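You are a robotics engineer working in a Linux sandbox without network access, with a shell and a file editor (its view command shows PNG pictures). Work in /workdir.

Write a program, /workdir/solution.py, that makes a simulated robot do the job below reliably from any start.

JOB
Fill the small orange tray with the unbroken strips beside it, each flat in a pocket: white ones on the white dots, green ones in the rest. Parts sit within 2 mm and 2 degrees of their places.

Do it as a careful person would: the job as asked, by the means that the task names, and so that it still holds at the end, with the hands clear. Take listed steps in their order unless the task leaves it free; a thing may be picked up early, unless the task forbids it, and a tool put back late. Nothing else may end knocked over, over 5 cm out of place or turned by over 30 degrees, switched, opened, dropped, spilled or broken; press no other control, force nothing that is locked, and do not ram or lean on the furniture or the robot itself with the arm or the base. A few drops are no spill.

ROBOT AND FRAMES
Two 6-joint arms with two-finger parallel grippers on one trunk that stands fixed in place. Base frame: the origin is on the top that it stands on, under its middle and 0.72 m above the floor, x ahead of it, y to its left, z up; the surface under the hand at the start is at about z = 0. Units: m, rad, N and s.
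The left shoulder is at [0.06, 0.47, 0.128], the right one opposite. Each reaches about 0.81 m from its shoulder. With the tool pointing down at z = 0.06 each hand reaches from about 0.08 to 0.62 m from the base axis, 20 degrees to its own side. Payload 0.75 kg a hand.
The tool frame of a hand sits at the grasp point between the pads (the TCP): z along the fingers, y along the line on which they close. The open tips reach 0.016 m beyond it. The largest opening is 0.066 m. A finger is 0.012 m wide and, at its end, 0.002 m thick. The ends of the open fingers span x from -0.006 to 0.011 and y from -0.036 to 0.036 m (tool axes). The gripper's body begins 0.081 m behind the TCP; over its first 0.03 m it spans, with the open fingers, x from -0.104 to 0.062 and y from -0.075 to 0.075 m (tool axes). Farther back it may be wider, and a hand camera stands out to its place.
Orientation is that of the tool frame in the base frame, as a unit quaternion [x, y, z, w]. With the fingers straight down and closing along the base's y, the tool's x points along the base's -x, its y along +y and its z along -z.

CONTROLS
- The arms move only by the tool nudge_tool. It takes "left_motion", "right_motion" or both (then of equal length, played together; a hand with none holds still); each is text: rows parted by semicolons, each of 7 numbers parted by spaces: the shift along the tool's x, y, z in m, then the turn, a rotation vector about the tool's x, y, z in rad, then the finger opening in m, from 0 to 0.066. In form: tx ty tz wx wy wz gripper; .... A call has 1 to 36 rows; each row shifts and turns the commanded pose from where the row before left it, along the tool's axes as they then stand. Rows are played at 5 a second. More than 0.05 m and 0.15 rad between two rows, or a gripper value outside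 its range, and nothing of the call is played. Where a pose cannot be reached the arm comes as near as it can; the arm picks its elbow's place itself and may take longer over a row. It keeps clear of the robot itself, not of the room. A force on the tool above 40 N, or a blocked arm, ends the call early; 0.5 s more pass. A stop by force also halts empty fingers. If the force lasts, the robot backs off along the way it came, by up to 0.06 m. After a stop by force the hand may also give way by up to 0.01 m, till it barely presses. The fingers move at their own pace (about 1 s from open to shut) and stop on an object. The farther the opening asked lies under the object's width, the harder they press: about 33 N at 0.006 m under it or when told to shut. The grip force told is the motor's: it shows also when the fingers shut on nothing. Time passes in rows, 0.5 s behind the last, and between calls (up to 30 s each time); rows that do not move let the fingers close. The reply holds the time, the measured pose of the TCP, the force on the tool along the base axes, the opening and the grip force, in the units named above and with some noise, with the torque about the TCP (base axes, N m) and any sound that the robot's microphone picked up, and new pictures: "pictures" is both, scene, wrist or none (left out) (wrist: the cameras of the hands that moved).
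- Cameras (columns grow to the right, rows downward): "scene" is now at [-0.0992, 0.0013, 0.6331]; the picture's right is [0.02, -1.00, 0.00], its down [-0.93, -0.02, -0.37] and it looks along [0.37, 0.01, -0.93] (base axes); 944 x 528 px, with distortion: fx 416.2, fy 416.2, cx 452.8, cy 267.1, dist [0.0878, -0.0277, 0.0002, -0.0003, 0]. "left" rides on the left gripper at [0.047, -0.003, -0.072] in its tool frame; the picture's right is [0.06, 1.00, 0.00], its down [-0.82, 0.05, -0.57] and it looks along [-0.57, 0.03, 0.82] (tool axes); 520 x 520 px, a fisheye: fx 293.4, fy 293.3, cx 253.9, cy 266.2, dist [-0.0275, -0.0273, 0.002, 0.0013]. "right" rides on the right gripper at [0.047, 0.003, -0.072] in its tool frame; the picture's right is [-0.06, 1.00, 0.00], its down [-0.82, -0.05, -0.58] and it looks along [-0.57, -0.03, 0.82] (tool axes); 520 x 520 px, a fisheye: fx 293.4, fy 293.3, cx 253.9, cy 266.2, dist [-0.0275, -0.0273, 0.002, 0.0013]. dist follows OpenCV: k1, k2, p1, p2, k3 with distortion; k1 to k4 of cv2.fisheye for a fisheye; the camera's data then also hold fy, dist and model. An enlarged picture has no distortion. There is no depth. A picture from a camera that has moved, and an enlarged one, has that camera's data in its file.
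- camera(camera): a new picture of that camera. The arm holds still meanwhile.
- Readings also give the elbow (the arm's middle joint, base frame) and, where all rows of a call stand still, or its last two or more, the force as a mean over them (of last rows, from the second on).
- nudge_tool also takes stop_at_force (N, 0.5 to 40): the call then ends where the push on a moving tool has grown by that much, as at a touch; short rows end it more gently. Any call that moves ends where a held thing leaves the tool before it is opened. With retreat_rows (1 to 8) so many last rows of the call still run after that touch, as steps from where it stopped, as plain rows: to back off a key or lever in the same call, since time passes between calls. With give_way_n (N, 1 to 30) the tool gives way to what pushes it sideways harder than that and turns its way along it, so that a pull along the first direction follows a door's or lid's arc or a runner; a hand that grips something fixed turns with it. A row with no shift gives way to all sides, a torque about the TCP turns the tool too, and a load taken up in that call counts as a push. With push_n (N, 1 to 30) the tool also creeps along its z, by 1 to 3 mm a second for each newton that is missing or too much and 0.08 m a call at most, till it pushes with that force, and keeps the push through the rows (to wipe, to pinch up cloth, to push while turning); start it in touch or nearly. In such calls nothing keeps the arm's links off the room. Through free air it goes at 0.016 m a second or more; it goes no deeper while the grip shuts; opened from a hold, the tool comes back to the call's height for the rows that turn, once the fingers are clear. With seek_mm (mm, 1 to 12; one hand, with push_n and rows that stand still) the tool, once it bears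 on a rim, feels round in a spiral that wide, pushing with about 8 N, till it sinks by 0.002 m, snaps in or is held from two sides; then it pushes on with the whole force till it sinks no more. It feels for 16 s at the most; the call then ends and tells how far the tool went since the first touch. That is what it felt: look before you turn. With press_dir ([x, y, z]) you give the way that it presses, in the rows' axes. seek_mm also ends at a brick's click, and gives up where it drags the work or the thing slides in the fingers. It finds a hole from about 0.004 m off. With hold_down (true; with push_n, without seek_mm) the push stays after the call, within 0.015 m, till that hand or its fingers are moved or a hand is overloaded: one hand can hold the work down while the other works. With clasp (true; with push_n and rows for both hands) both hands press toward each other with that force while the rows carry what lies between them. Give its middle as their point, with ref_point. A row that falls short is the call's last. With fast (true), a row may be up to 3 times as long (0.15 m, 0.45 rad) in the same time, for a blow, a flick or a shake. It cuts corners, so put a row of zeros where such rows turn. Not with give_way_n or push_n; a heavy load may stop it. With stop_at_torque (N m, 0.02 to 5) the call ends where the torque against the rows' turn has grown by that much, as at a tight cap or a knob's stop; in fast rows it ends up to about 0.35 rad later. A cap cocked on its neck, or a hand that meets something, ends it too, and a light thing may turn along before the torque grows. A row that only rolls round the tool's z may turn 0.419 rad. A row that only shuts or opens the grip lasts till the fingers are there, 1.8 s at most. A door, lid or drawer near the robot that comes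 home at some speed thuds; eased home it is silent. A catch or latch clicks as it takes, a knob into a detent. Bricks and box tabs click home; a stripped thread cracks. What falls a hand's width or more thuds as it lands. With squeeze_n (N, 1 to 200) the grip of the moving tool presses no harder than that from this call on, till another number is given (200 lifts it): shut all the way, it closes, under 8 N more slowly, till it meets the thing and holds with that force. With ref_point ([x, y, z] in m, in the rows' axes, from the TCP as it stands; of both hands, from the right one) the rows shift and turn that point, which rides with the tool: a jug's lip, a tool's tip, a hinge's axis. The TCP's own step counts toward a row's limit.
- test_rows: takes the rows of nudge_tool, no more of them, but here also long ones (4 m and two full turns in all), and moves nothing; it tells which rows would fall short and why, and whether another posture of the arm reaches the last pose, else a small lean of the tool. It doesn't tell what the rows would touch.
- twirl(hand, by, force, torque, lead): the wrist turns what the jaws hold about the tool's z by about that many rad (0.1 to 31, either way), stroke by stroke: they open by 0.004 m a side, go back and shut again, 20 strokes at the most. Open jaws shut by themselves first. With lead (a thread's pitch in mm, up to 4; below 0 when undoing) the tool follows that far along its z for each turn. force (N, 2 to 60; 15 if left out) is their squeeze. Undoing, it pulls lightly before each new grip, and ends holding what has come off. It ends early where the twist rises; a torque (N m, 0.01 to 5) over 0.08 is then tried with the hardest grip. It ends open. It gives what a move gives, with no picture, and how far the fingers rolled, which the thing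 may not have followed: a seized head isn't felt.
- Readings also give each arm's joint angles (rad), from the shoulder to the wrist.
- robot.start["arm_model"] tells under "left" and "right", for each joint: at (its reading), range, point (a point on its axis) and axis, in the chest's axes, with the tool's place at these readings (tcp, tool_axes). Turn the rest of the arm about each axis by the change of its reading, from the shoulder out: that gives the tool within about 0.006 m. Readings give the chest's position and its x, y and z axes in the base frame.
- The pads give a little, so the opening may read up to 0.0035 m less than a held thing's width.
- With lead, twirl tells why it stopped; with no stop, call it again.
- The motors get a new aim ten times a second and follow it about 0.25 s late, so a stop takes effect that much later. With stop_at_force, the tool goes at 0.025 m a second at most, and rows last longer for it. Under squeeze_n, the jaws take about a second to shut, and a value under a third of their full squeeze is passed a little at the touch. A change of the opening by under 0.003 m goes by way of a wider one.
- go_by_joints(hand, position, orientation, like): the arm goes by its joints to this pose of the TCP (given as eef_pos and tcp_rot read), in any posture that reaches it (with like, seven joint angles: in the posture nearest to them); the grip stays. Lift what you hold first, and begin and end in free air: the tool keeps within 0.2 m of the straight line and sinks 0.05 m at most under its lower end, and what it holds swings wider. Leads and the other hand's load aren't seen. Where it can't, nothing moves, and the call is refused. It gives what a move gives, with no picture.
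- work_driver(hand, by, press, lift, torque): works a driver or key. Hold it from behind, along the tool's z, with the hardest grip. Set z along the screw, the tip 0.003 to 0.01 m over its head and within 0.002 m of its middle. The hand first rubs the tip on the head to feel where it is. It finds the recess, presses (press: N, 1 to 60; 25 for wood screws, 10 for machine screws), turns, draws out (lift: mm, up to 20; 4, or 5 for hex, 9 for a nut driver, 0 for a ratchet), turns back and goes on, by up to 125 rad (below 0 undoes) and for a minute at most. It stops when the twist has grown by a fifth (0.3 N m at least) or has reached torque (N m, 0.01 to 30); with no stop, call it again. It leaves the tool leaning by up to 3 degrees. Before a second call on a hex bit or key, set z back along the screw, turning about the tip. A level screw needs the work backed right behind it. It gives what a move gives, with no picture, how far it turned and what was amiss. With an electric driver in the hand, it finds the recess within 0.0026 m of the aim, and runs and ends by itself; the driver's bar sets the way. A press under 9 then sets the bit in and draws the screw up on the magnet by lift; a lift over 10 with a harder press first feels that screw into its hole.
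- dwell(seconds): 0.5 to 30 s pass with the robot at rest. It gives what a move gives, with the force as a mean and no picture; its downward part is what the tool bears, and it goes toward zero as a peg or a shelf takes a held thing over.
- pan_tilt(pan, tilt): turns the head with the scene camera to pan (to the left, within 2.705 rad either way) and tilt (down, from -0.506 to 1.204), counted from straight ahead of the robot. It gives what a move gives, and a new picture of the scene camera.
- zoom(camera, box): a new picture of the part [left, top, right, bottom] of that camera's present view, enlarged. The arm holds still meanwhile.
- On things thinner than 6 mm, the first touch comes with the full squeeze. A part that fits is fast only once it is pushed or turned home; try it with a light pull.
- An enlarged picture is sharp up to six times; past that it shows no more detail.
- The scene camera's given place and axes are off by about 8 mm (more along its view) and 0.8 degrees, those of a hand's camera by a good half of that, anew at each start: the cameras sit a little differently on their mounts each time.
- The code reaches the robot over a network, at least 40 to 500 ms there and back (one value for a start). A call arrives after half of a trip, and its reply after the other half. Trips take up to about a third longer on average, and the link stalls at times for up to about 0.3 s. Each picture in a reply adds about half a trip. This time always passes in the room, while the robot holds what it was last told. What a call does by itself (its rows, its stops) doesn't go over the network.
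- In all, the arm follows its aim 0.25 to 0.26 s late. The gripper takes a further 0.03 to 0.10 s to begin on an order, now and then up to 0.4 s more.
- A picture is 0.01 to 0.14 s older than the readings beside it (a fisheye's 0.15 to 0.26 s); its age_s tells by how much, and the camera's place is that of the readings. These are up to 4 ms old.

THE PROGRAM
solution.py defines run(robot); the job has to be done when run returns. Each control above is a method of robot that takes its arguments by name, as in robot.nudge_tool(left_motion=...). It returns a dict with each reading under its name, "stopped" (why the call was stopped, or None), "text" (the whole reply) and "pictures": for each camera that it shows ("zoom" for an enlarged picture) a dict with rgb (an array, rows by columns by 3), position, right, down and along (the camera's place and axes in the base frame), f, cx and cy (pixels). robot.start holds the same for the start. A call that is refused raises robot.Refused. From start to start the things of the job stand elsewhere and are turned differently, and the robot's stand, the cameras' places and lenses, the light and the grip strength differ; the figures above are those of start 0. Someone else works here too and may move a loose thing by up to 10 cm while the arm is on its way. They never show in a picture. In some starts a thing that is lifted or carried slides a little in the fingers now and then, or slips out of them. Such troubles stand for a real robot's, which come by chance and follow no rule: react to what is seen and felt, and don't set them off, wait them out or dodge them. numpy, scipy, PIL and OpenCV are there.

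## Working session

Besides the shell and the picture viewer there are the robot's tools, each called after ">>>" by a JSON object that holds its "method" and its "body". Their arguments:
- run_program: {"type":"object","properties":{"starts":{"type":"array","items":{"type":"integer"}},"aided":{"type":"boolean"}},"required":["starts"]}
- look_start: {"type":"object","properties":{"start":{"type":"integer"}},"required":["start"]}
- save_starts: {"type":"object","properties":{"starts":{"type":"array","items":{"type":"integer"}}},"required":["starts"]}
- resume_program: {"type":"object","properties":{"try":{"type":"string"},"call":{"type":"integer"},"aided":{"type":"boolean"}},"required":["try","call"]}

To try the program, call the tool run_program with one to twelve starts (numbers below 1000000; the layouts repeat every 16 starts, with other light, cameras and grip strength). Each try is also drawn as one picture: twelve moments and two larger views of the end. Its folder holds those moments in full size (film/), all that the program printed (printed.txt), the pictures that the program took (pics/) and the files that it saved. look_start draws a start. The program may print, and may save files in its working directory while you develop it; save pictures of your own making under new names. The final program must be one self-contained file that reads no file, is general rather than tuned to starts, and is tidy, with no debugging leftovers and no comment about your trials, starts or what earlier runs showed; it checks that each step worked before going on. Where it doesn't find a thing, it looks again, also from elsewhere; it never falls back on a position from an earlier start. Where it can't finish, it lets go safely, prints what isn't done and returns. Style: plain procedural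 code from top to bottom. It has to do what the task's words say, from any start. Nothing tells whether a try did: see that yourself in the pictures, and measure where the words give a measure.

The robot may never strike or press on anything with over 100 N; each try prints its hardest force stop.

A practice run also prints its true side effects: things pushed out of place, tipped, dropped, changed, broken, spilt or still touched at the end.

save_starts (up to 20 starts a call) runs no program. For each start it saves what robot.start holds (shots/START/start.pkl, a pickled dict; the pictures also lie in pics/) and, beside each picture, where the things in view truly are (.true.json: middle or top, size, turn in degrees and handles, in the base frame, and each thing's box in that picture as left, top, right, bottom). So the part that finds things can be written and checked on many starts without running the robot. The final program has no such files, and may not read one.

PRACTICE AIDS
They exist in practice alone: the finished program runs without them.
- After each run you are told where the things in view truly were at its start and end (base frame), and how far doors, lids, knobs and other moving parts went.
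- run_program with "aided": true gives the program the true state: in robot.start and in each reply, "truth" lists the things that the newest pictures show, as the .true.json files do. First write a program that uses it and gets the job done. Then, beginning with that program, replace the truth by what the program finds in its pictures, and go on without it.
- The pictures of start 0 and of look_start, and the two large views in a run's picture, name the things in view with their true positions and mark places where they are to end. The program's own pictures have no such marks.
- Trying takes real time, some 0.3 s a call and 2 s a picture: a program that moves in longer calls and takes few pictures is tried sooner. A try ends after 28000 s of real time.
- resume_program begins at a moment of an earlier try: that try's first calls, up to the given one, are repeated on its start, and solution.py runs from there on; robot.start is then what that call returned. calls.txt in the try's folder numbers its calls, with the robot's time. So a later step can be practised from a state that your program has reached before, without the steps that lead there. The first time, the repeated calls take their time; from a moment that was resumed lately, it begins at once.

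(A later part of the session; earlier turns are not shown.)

View /tmp/end_sheet0.png

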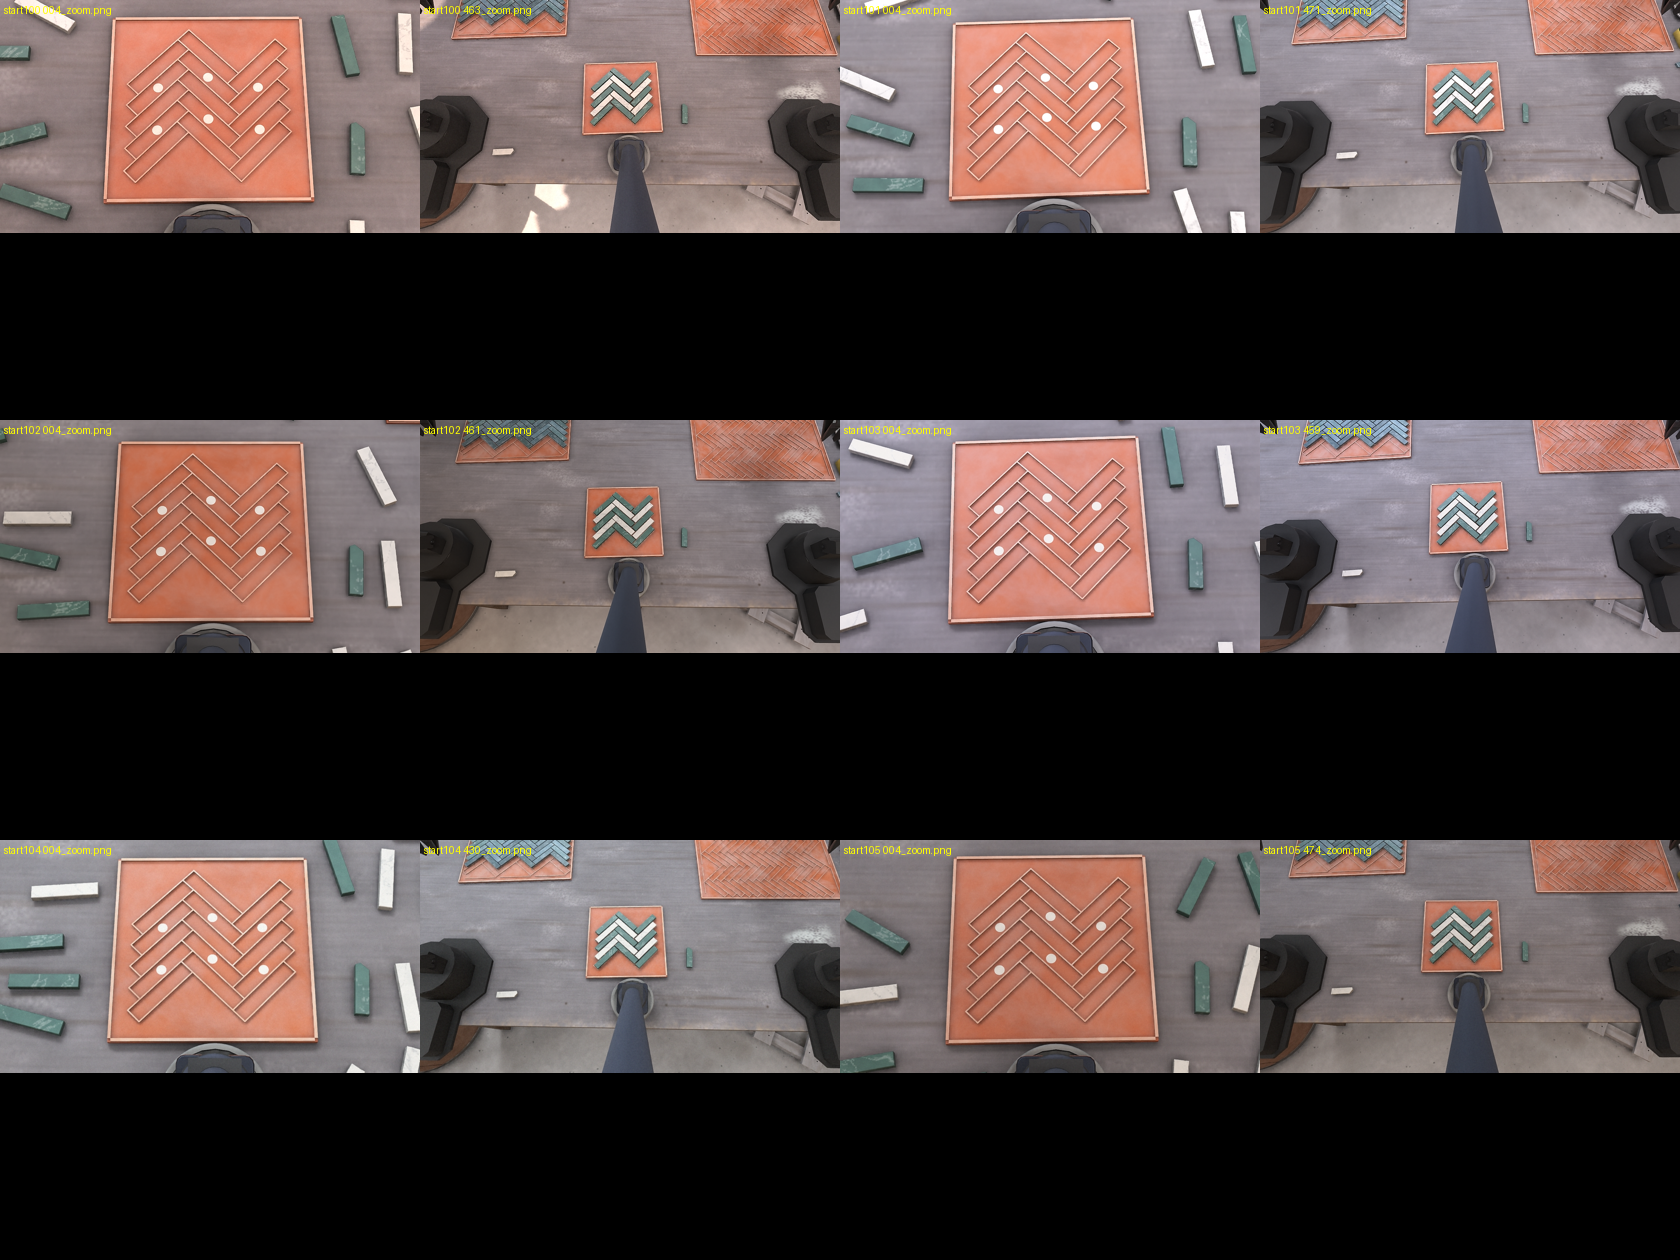

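View /tmp/end_sheet1.png

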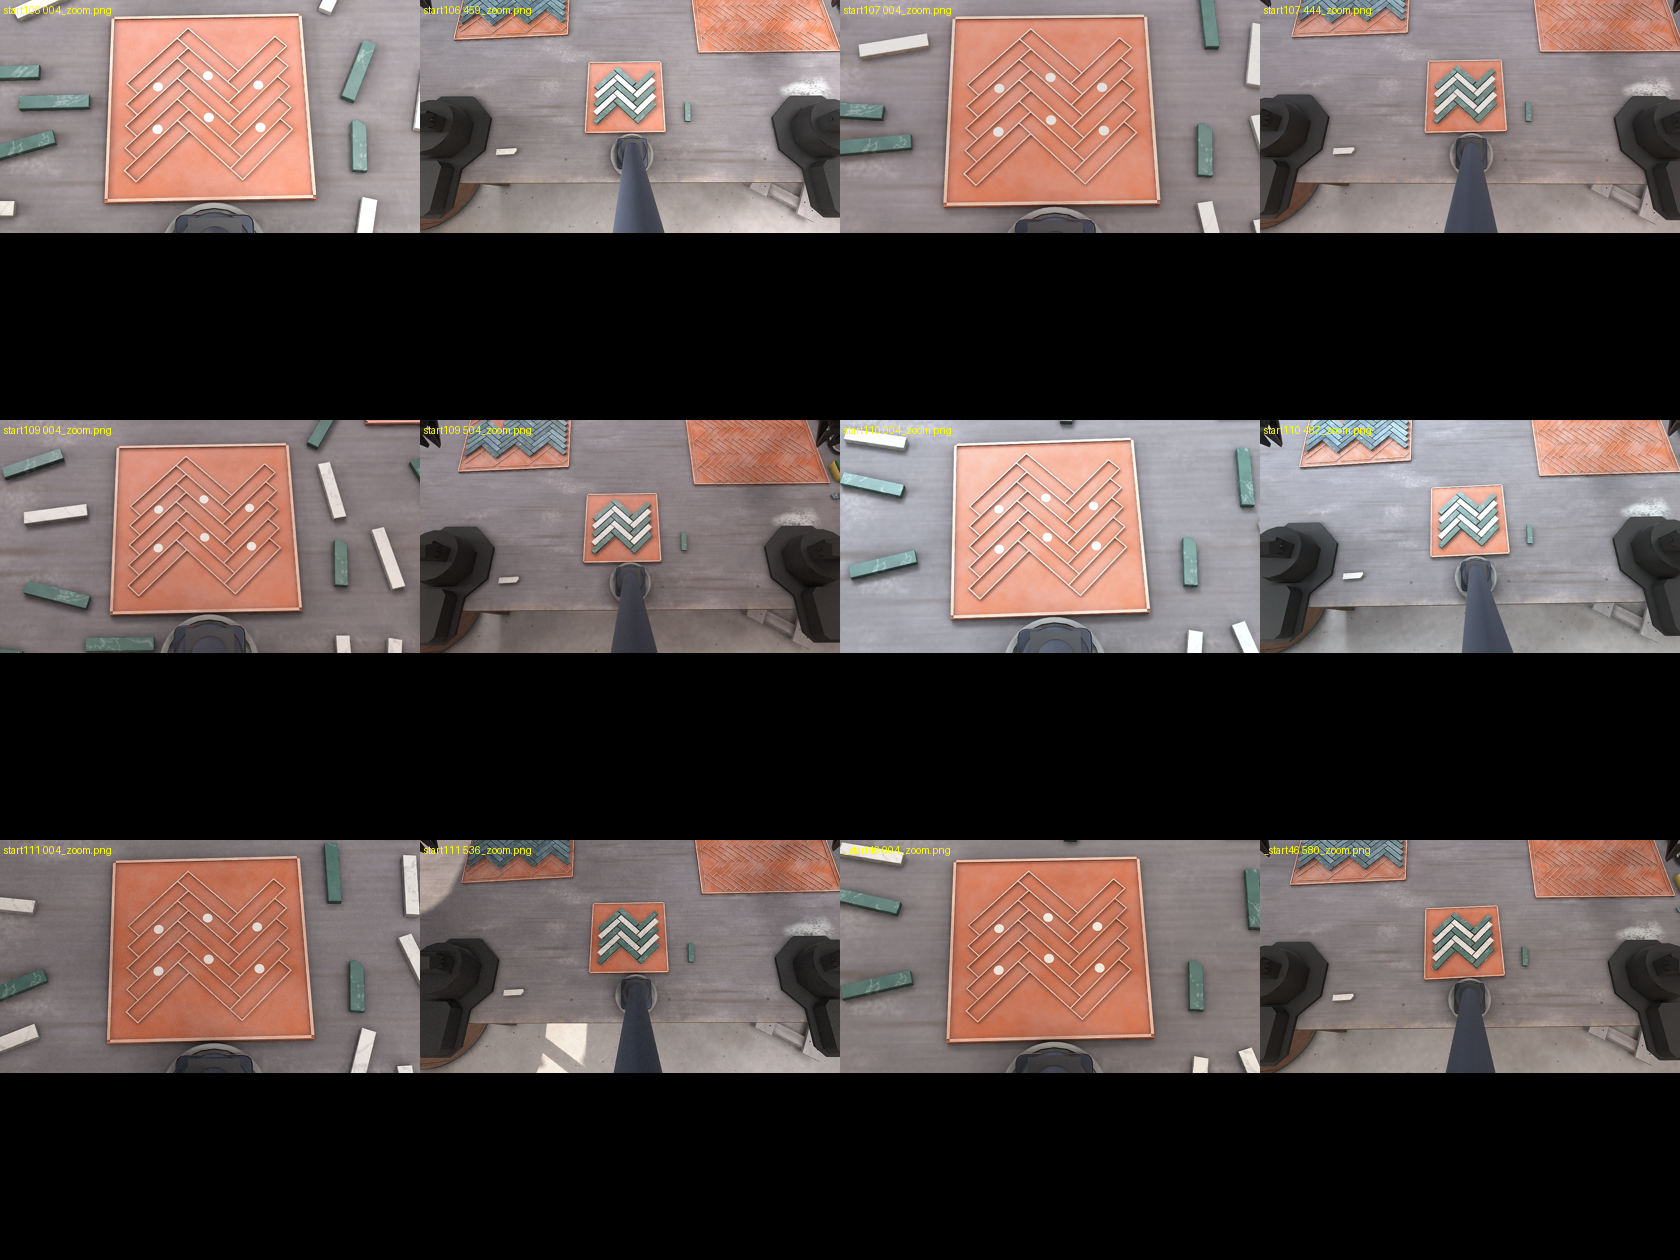

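```bash
cd /workdir; python3 - <<'E'
from PIL import Image, ImageDraw
import glob,os
ds=sorted(glob.glob('runs/036_start*'))
W=480
sheet=Image.new('RGB',(W*4,W*3))
for i,d in enumerate(ds):
    p=sorted(glob.glob(d+'/pics/*zoom.png'))[-2]
    im=Image.open(p).convert('RGB').crop((210,0,733,523)).resize((W,W),Image.LANCZOS)
    ImageDraw.Draw(im).text((4,4),d[9:]+' '+os.path.basename(p),fill=(255,255,0))
    sheet.paste(im,((i%4)*W,(i//4)*W))
sheet.save('/tmp/end_close.png')
E
for d in runs/036_start*; do cmp $d/solution.py solution.py || echo differs $d; done
grep -n -i -E "open\(|imwrite|imread|pickle|truth|np\.save|np\.load|start [0-9]|debug|TODO" solution.py; sed -n 1,60p solution.py; tail -70 solution.py
```

```text
"""Fills the small orange tray with the unbroken strips beside it: white on the dots, green elsewhere.

The head camera finds the tray, its dots and the strips. A hand's camera then finds each strip again for the grip,
measures it against the tray's ribs while it goes into its pocket corner first, and checks that it lies flat."""
from contextlib import suppress
from itertools import islice, product

import cv2
import numpy as np
from numpy.linalg import inv, norm
from scipy.ndimage import gaussian_filter1d
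from scipy.spatial.transform import Rotation

# The parts, in metres. The tray's frame lies on the table under its middle.
LENGTH, WIDTH, HEIGHT = 0.07232, 0.0144, 0.008
CELL_LENGTH, CELL_WIDTH = 0.07482, 0.0169
RIB_WIDTH, RIM_WIDTH, RIM_HALF = 0.0014, 0.0031, 0.1026
FLOOR_Z, RIB_Z = 0.0057, 0.0085


# ---------------------------------------------------------------- poses and cameras

def pose(rotation, position):
    T = np.eye(4)
    T[:3, :3], T[:3, 3] = rotation, position
    return T


def moved(x=0.0, y=0.0, z=0.0, rx=0.0, ry=0.0, rz=0.0):
    return pose(Rotation.from_rotvec([rx, ry, rz]).as_matrix(), [x, y, z])


def six(T):
    """Position and rotation vector of a pose: the inverse of moved()."""
    return np.r_[T[:3, 3], Rotation.from_matrix(T[:3, :3]).as_rotvec()]


def apply(T, points):
    return points @ T[:3, :3].T + T[:3, 3]


def yaw_of(T):
    return np.arctan2(T[1, 0], T[0, 0])


def raised(T, camera, height):
    """A pose moved up by that much along a camera's line of sight."""
    sight = (camera - T)[:3, 3]
    return moved(*sight * height / sight[2]) @ T


def told_pose(pic):
    axes = np.array([pic["right"], pic["down"], pic["along"]]).T
    return pose(Rotation.from_matrix(axes).as_matrix(), pic["position"])


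def project(pic, T, points):
    """Pixels of points given in a frame whose pose in the camera is T."""
    x, y, z = np.moveaxis(apply(T, points), -1, 0)
    k = pic.get("dist", np.zeros(5))
    colour = job["colours"][index]
    if not any(strip["colour"] == colour for strip in job["loose"]):
        search_with_hands(robot, job)
    layer = choose_arm(job, index)
    ways = [way for strip in job["loose"] if strip["colour"] == colour or strip["on_tray"]
            for arm in able_arms(job, strip["pose"]) for way in ways_to_take(job, arm, layer, strip)]
    for way in sorted(ways, key=lambda way: way["cost"]):
        arm, strip = way["arm"], way["strip"]
        if can_reach(robot, arm, way["frame"] @ way["grip"], way["margin"]):
            break
    else:
        raise RuntimeError(f"no {colour} strip is within reach")
    job["tried"].append(way["upright"])
    job["loose"] = [other for other in job["loose"] if other is not strip]
    take_turn(robot, job, arm)
    if way["action"] == "rake":
        rake_out(robot, arm, strip, way["frame"], way["grip"])
    else:
        pick(robot, arm, dict(strip, pose=way["frame"]), way["grip"])
        if way["action"] == "lay" and arm["strip"]["width"] == WIDTH:
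            lay(robot, job, arm, index)
        else:
            put_down(robot, arm, free_spot(robot, job, arm, layer))
    rise(robot, arm)


def clear_hands(robot, job):
    """Puts down what a hand still holds and parks both."""
    for arm in job["arms"]:
        if holds_strip(arm):
            go_over(robot, arm, moved(0.08, arm["side"] * 0.15) @ station(arm, DOWN), 0.0)
            survey(robot, job)
            put_down(robot, arm, free_spot(robot, job, arm, arm))
        park(robot, arm)


def give_up(robot, job):
    """Puts back what a hand still holds and takes both hands away, as far as they will go."""
    for arm in job["arms"]:
        with suppress(RuntimeError, robot.Refused):
            if holds_strip(arm):
                put_down(robot, arm, arm["strip"]["pose"])
        with suppress(RuntimeError, robot.Refused):
            park(robot, arm)


def run(robot):
    job = {"arms": [new_arm(robot.start, hand) for hand in ("left", "right")], "laid": {}, "tried": [], "troubles": 0}
    attempts = [0] * len(POCKETS)
    up_to_date = False
    while job["troubles"] < MOST_TROUBLES:
        try:
            if not up_to_date:
                clear_hands(robot, job)
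                survey(robot, job)
            waiting = [i for i, count in enumerate(attempts) if i not in job["laid"] and count < MOST_ATTEMPTS]
            if not waiting:
                break
            index = waiting[0]
            attempts[index] += 1
            fill(robot, job, index)
            up_to_date = index in job["laid"] and len(waiting) > 1
        except (RuntimeError, robot.Refused) as trouble:
            print("Looking again:", trouble)
            job["troubles"] += 1
            up_to_date = False
    else:
        give_up(robot, job)
    empty = len(POCKETS) - len(job["laid"])
    print(f"Not done: {empty} pockets are still empty." if empty else "All pockets are filled.")
```

View /tmp/end_close.png

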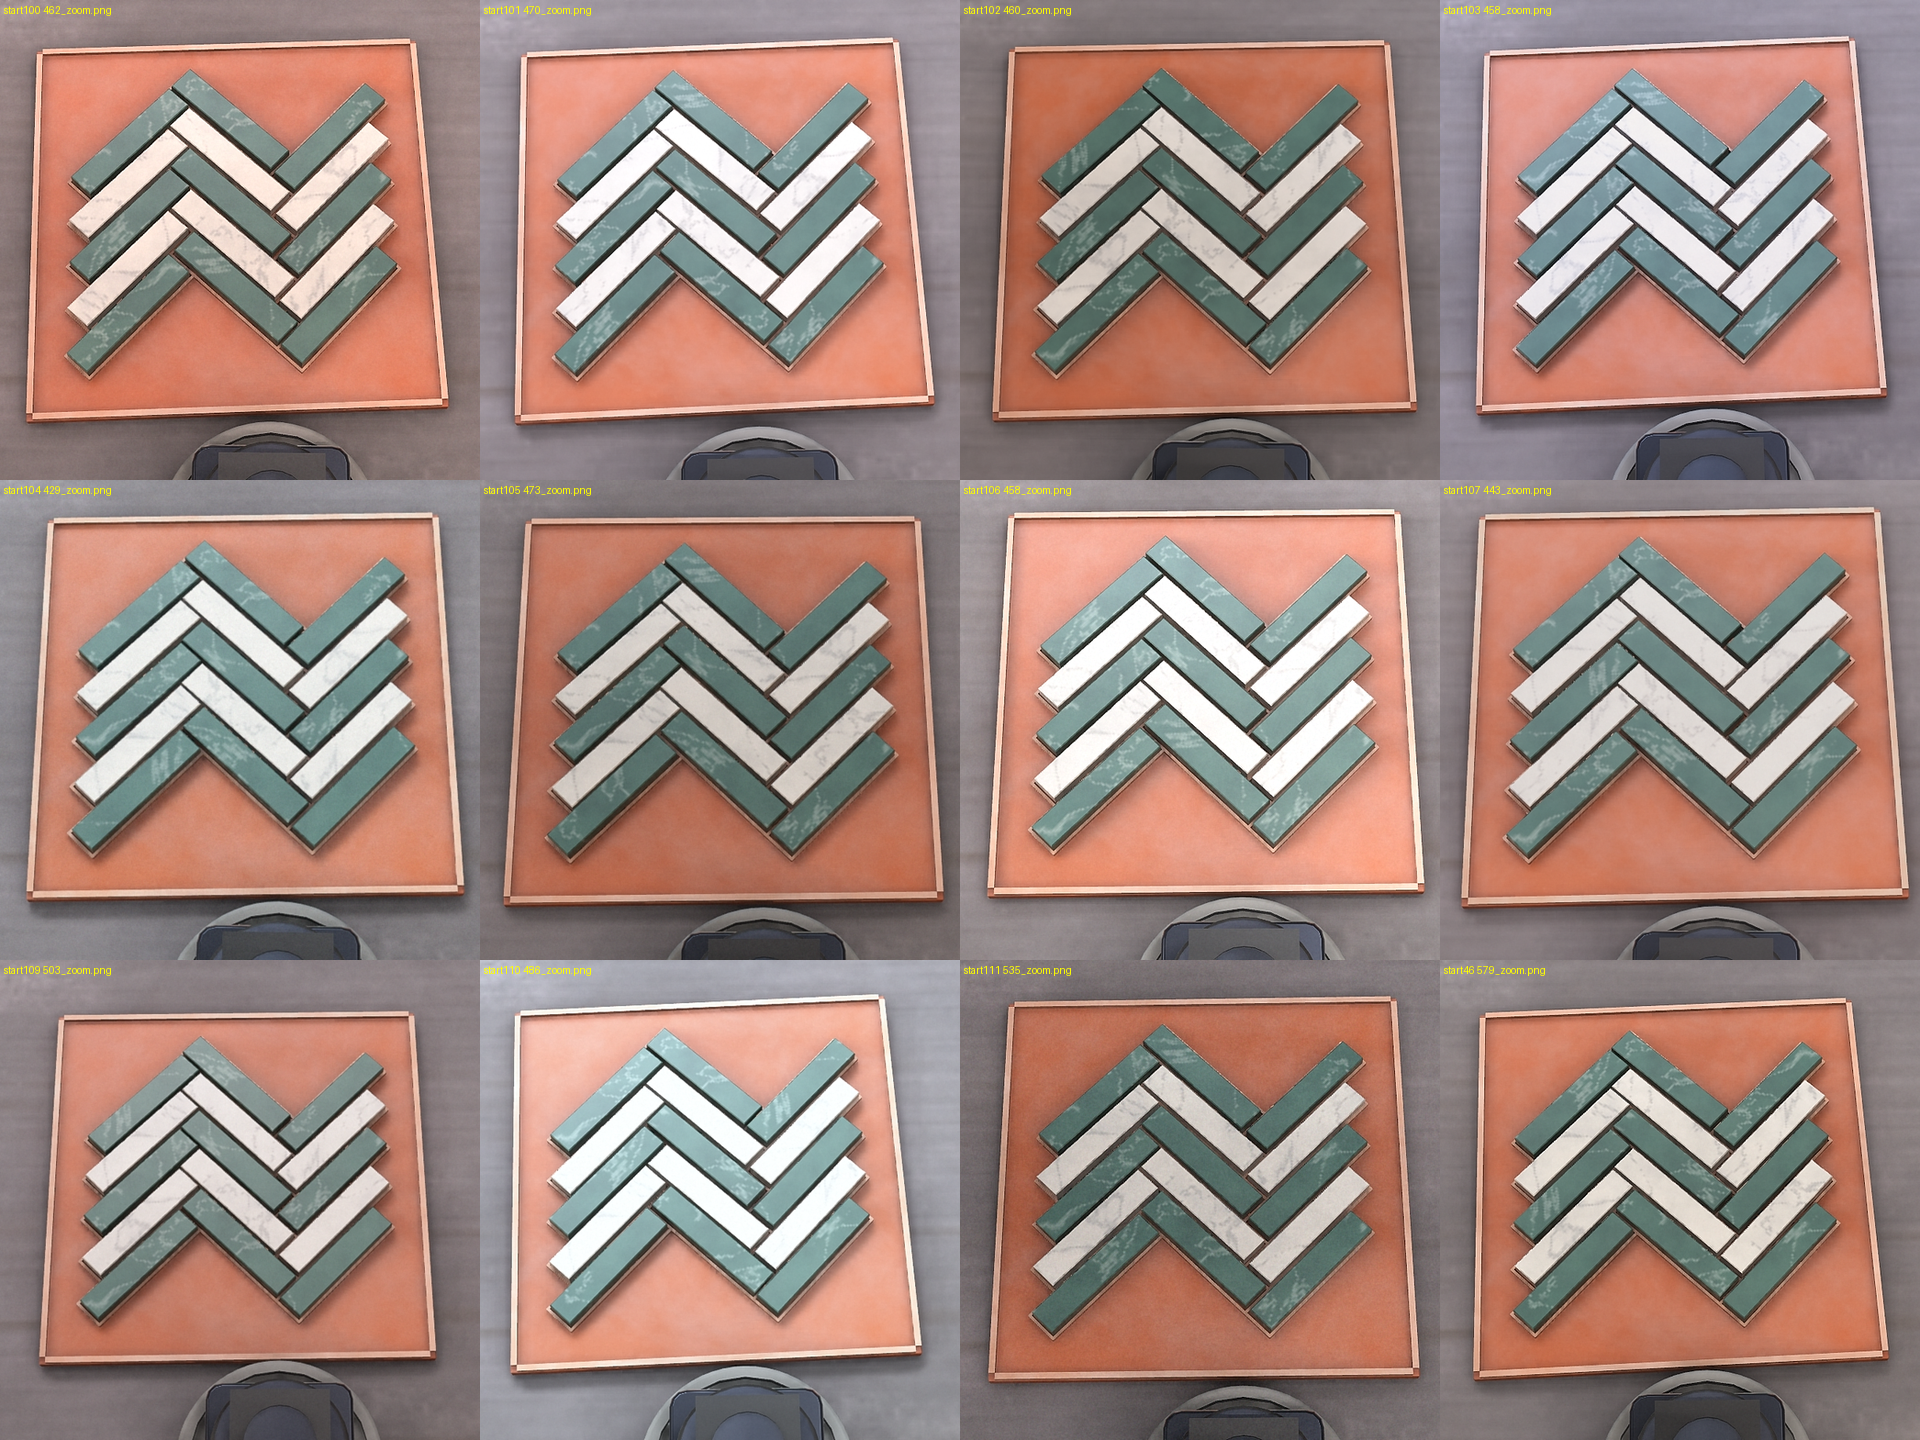

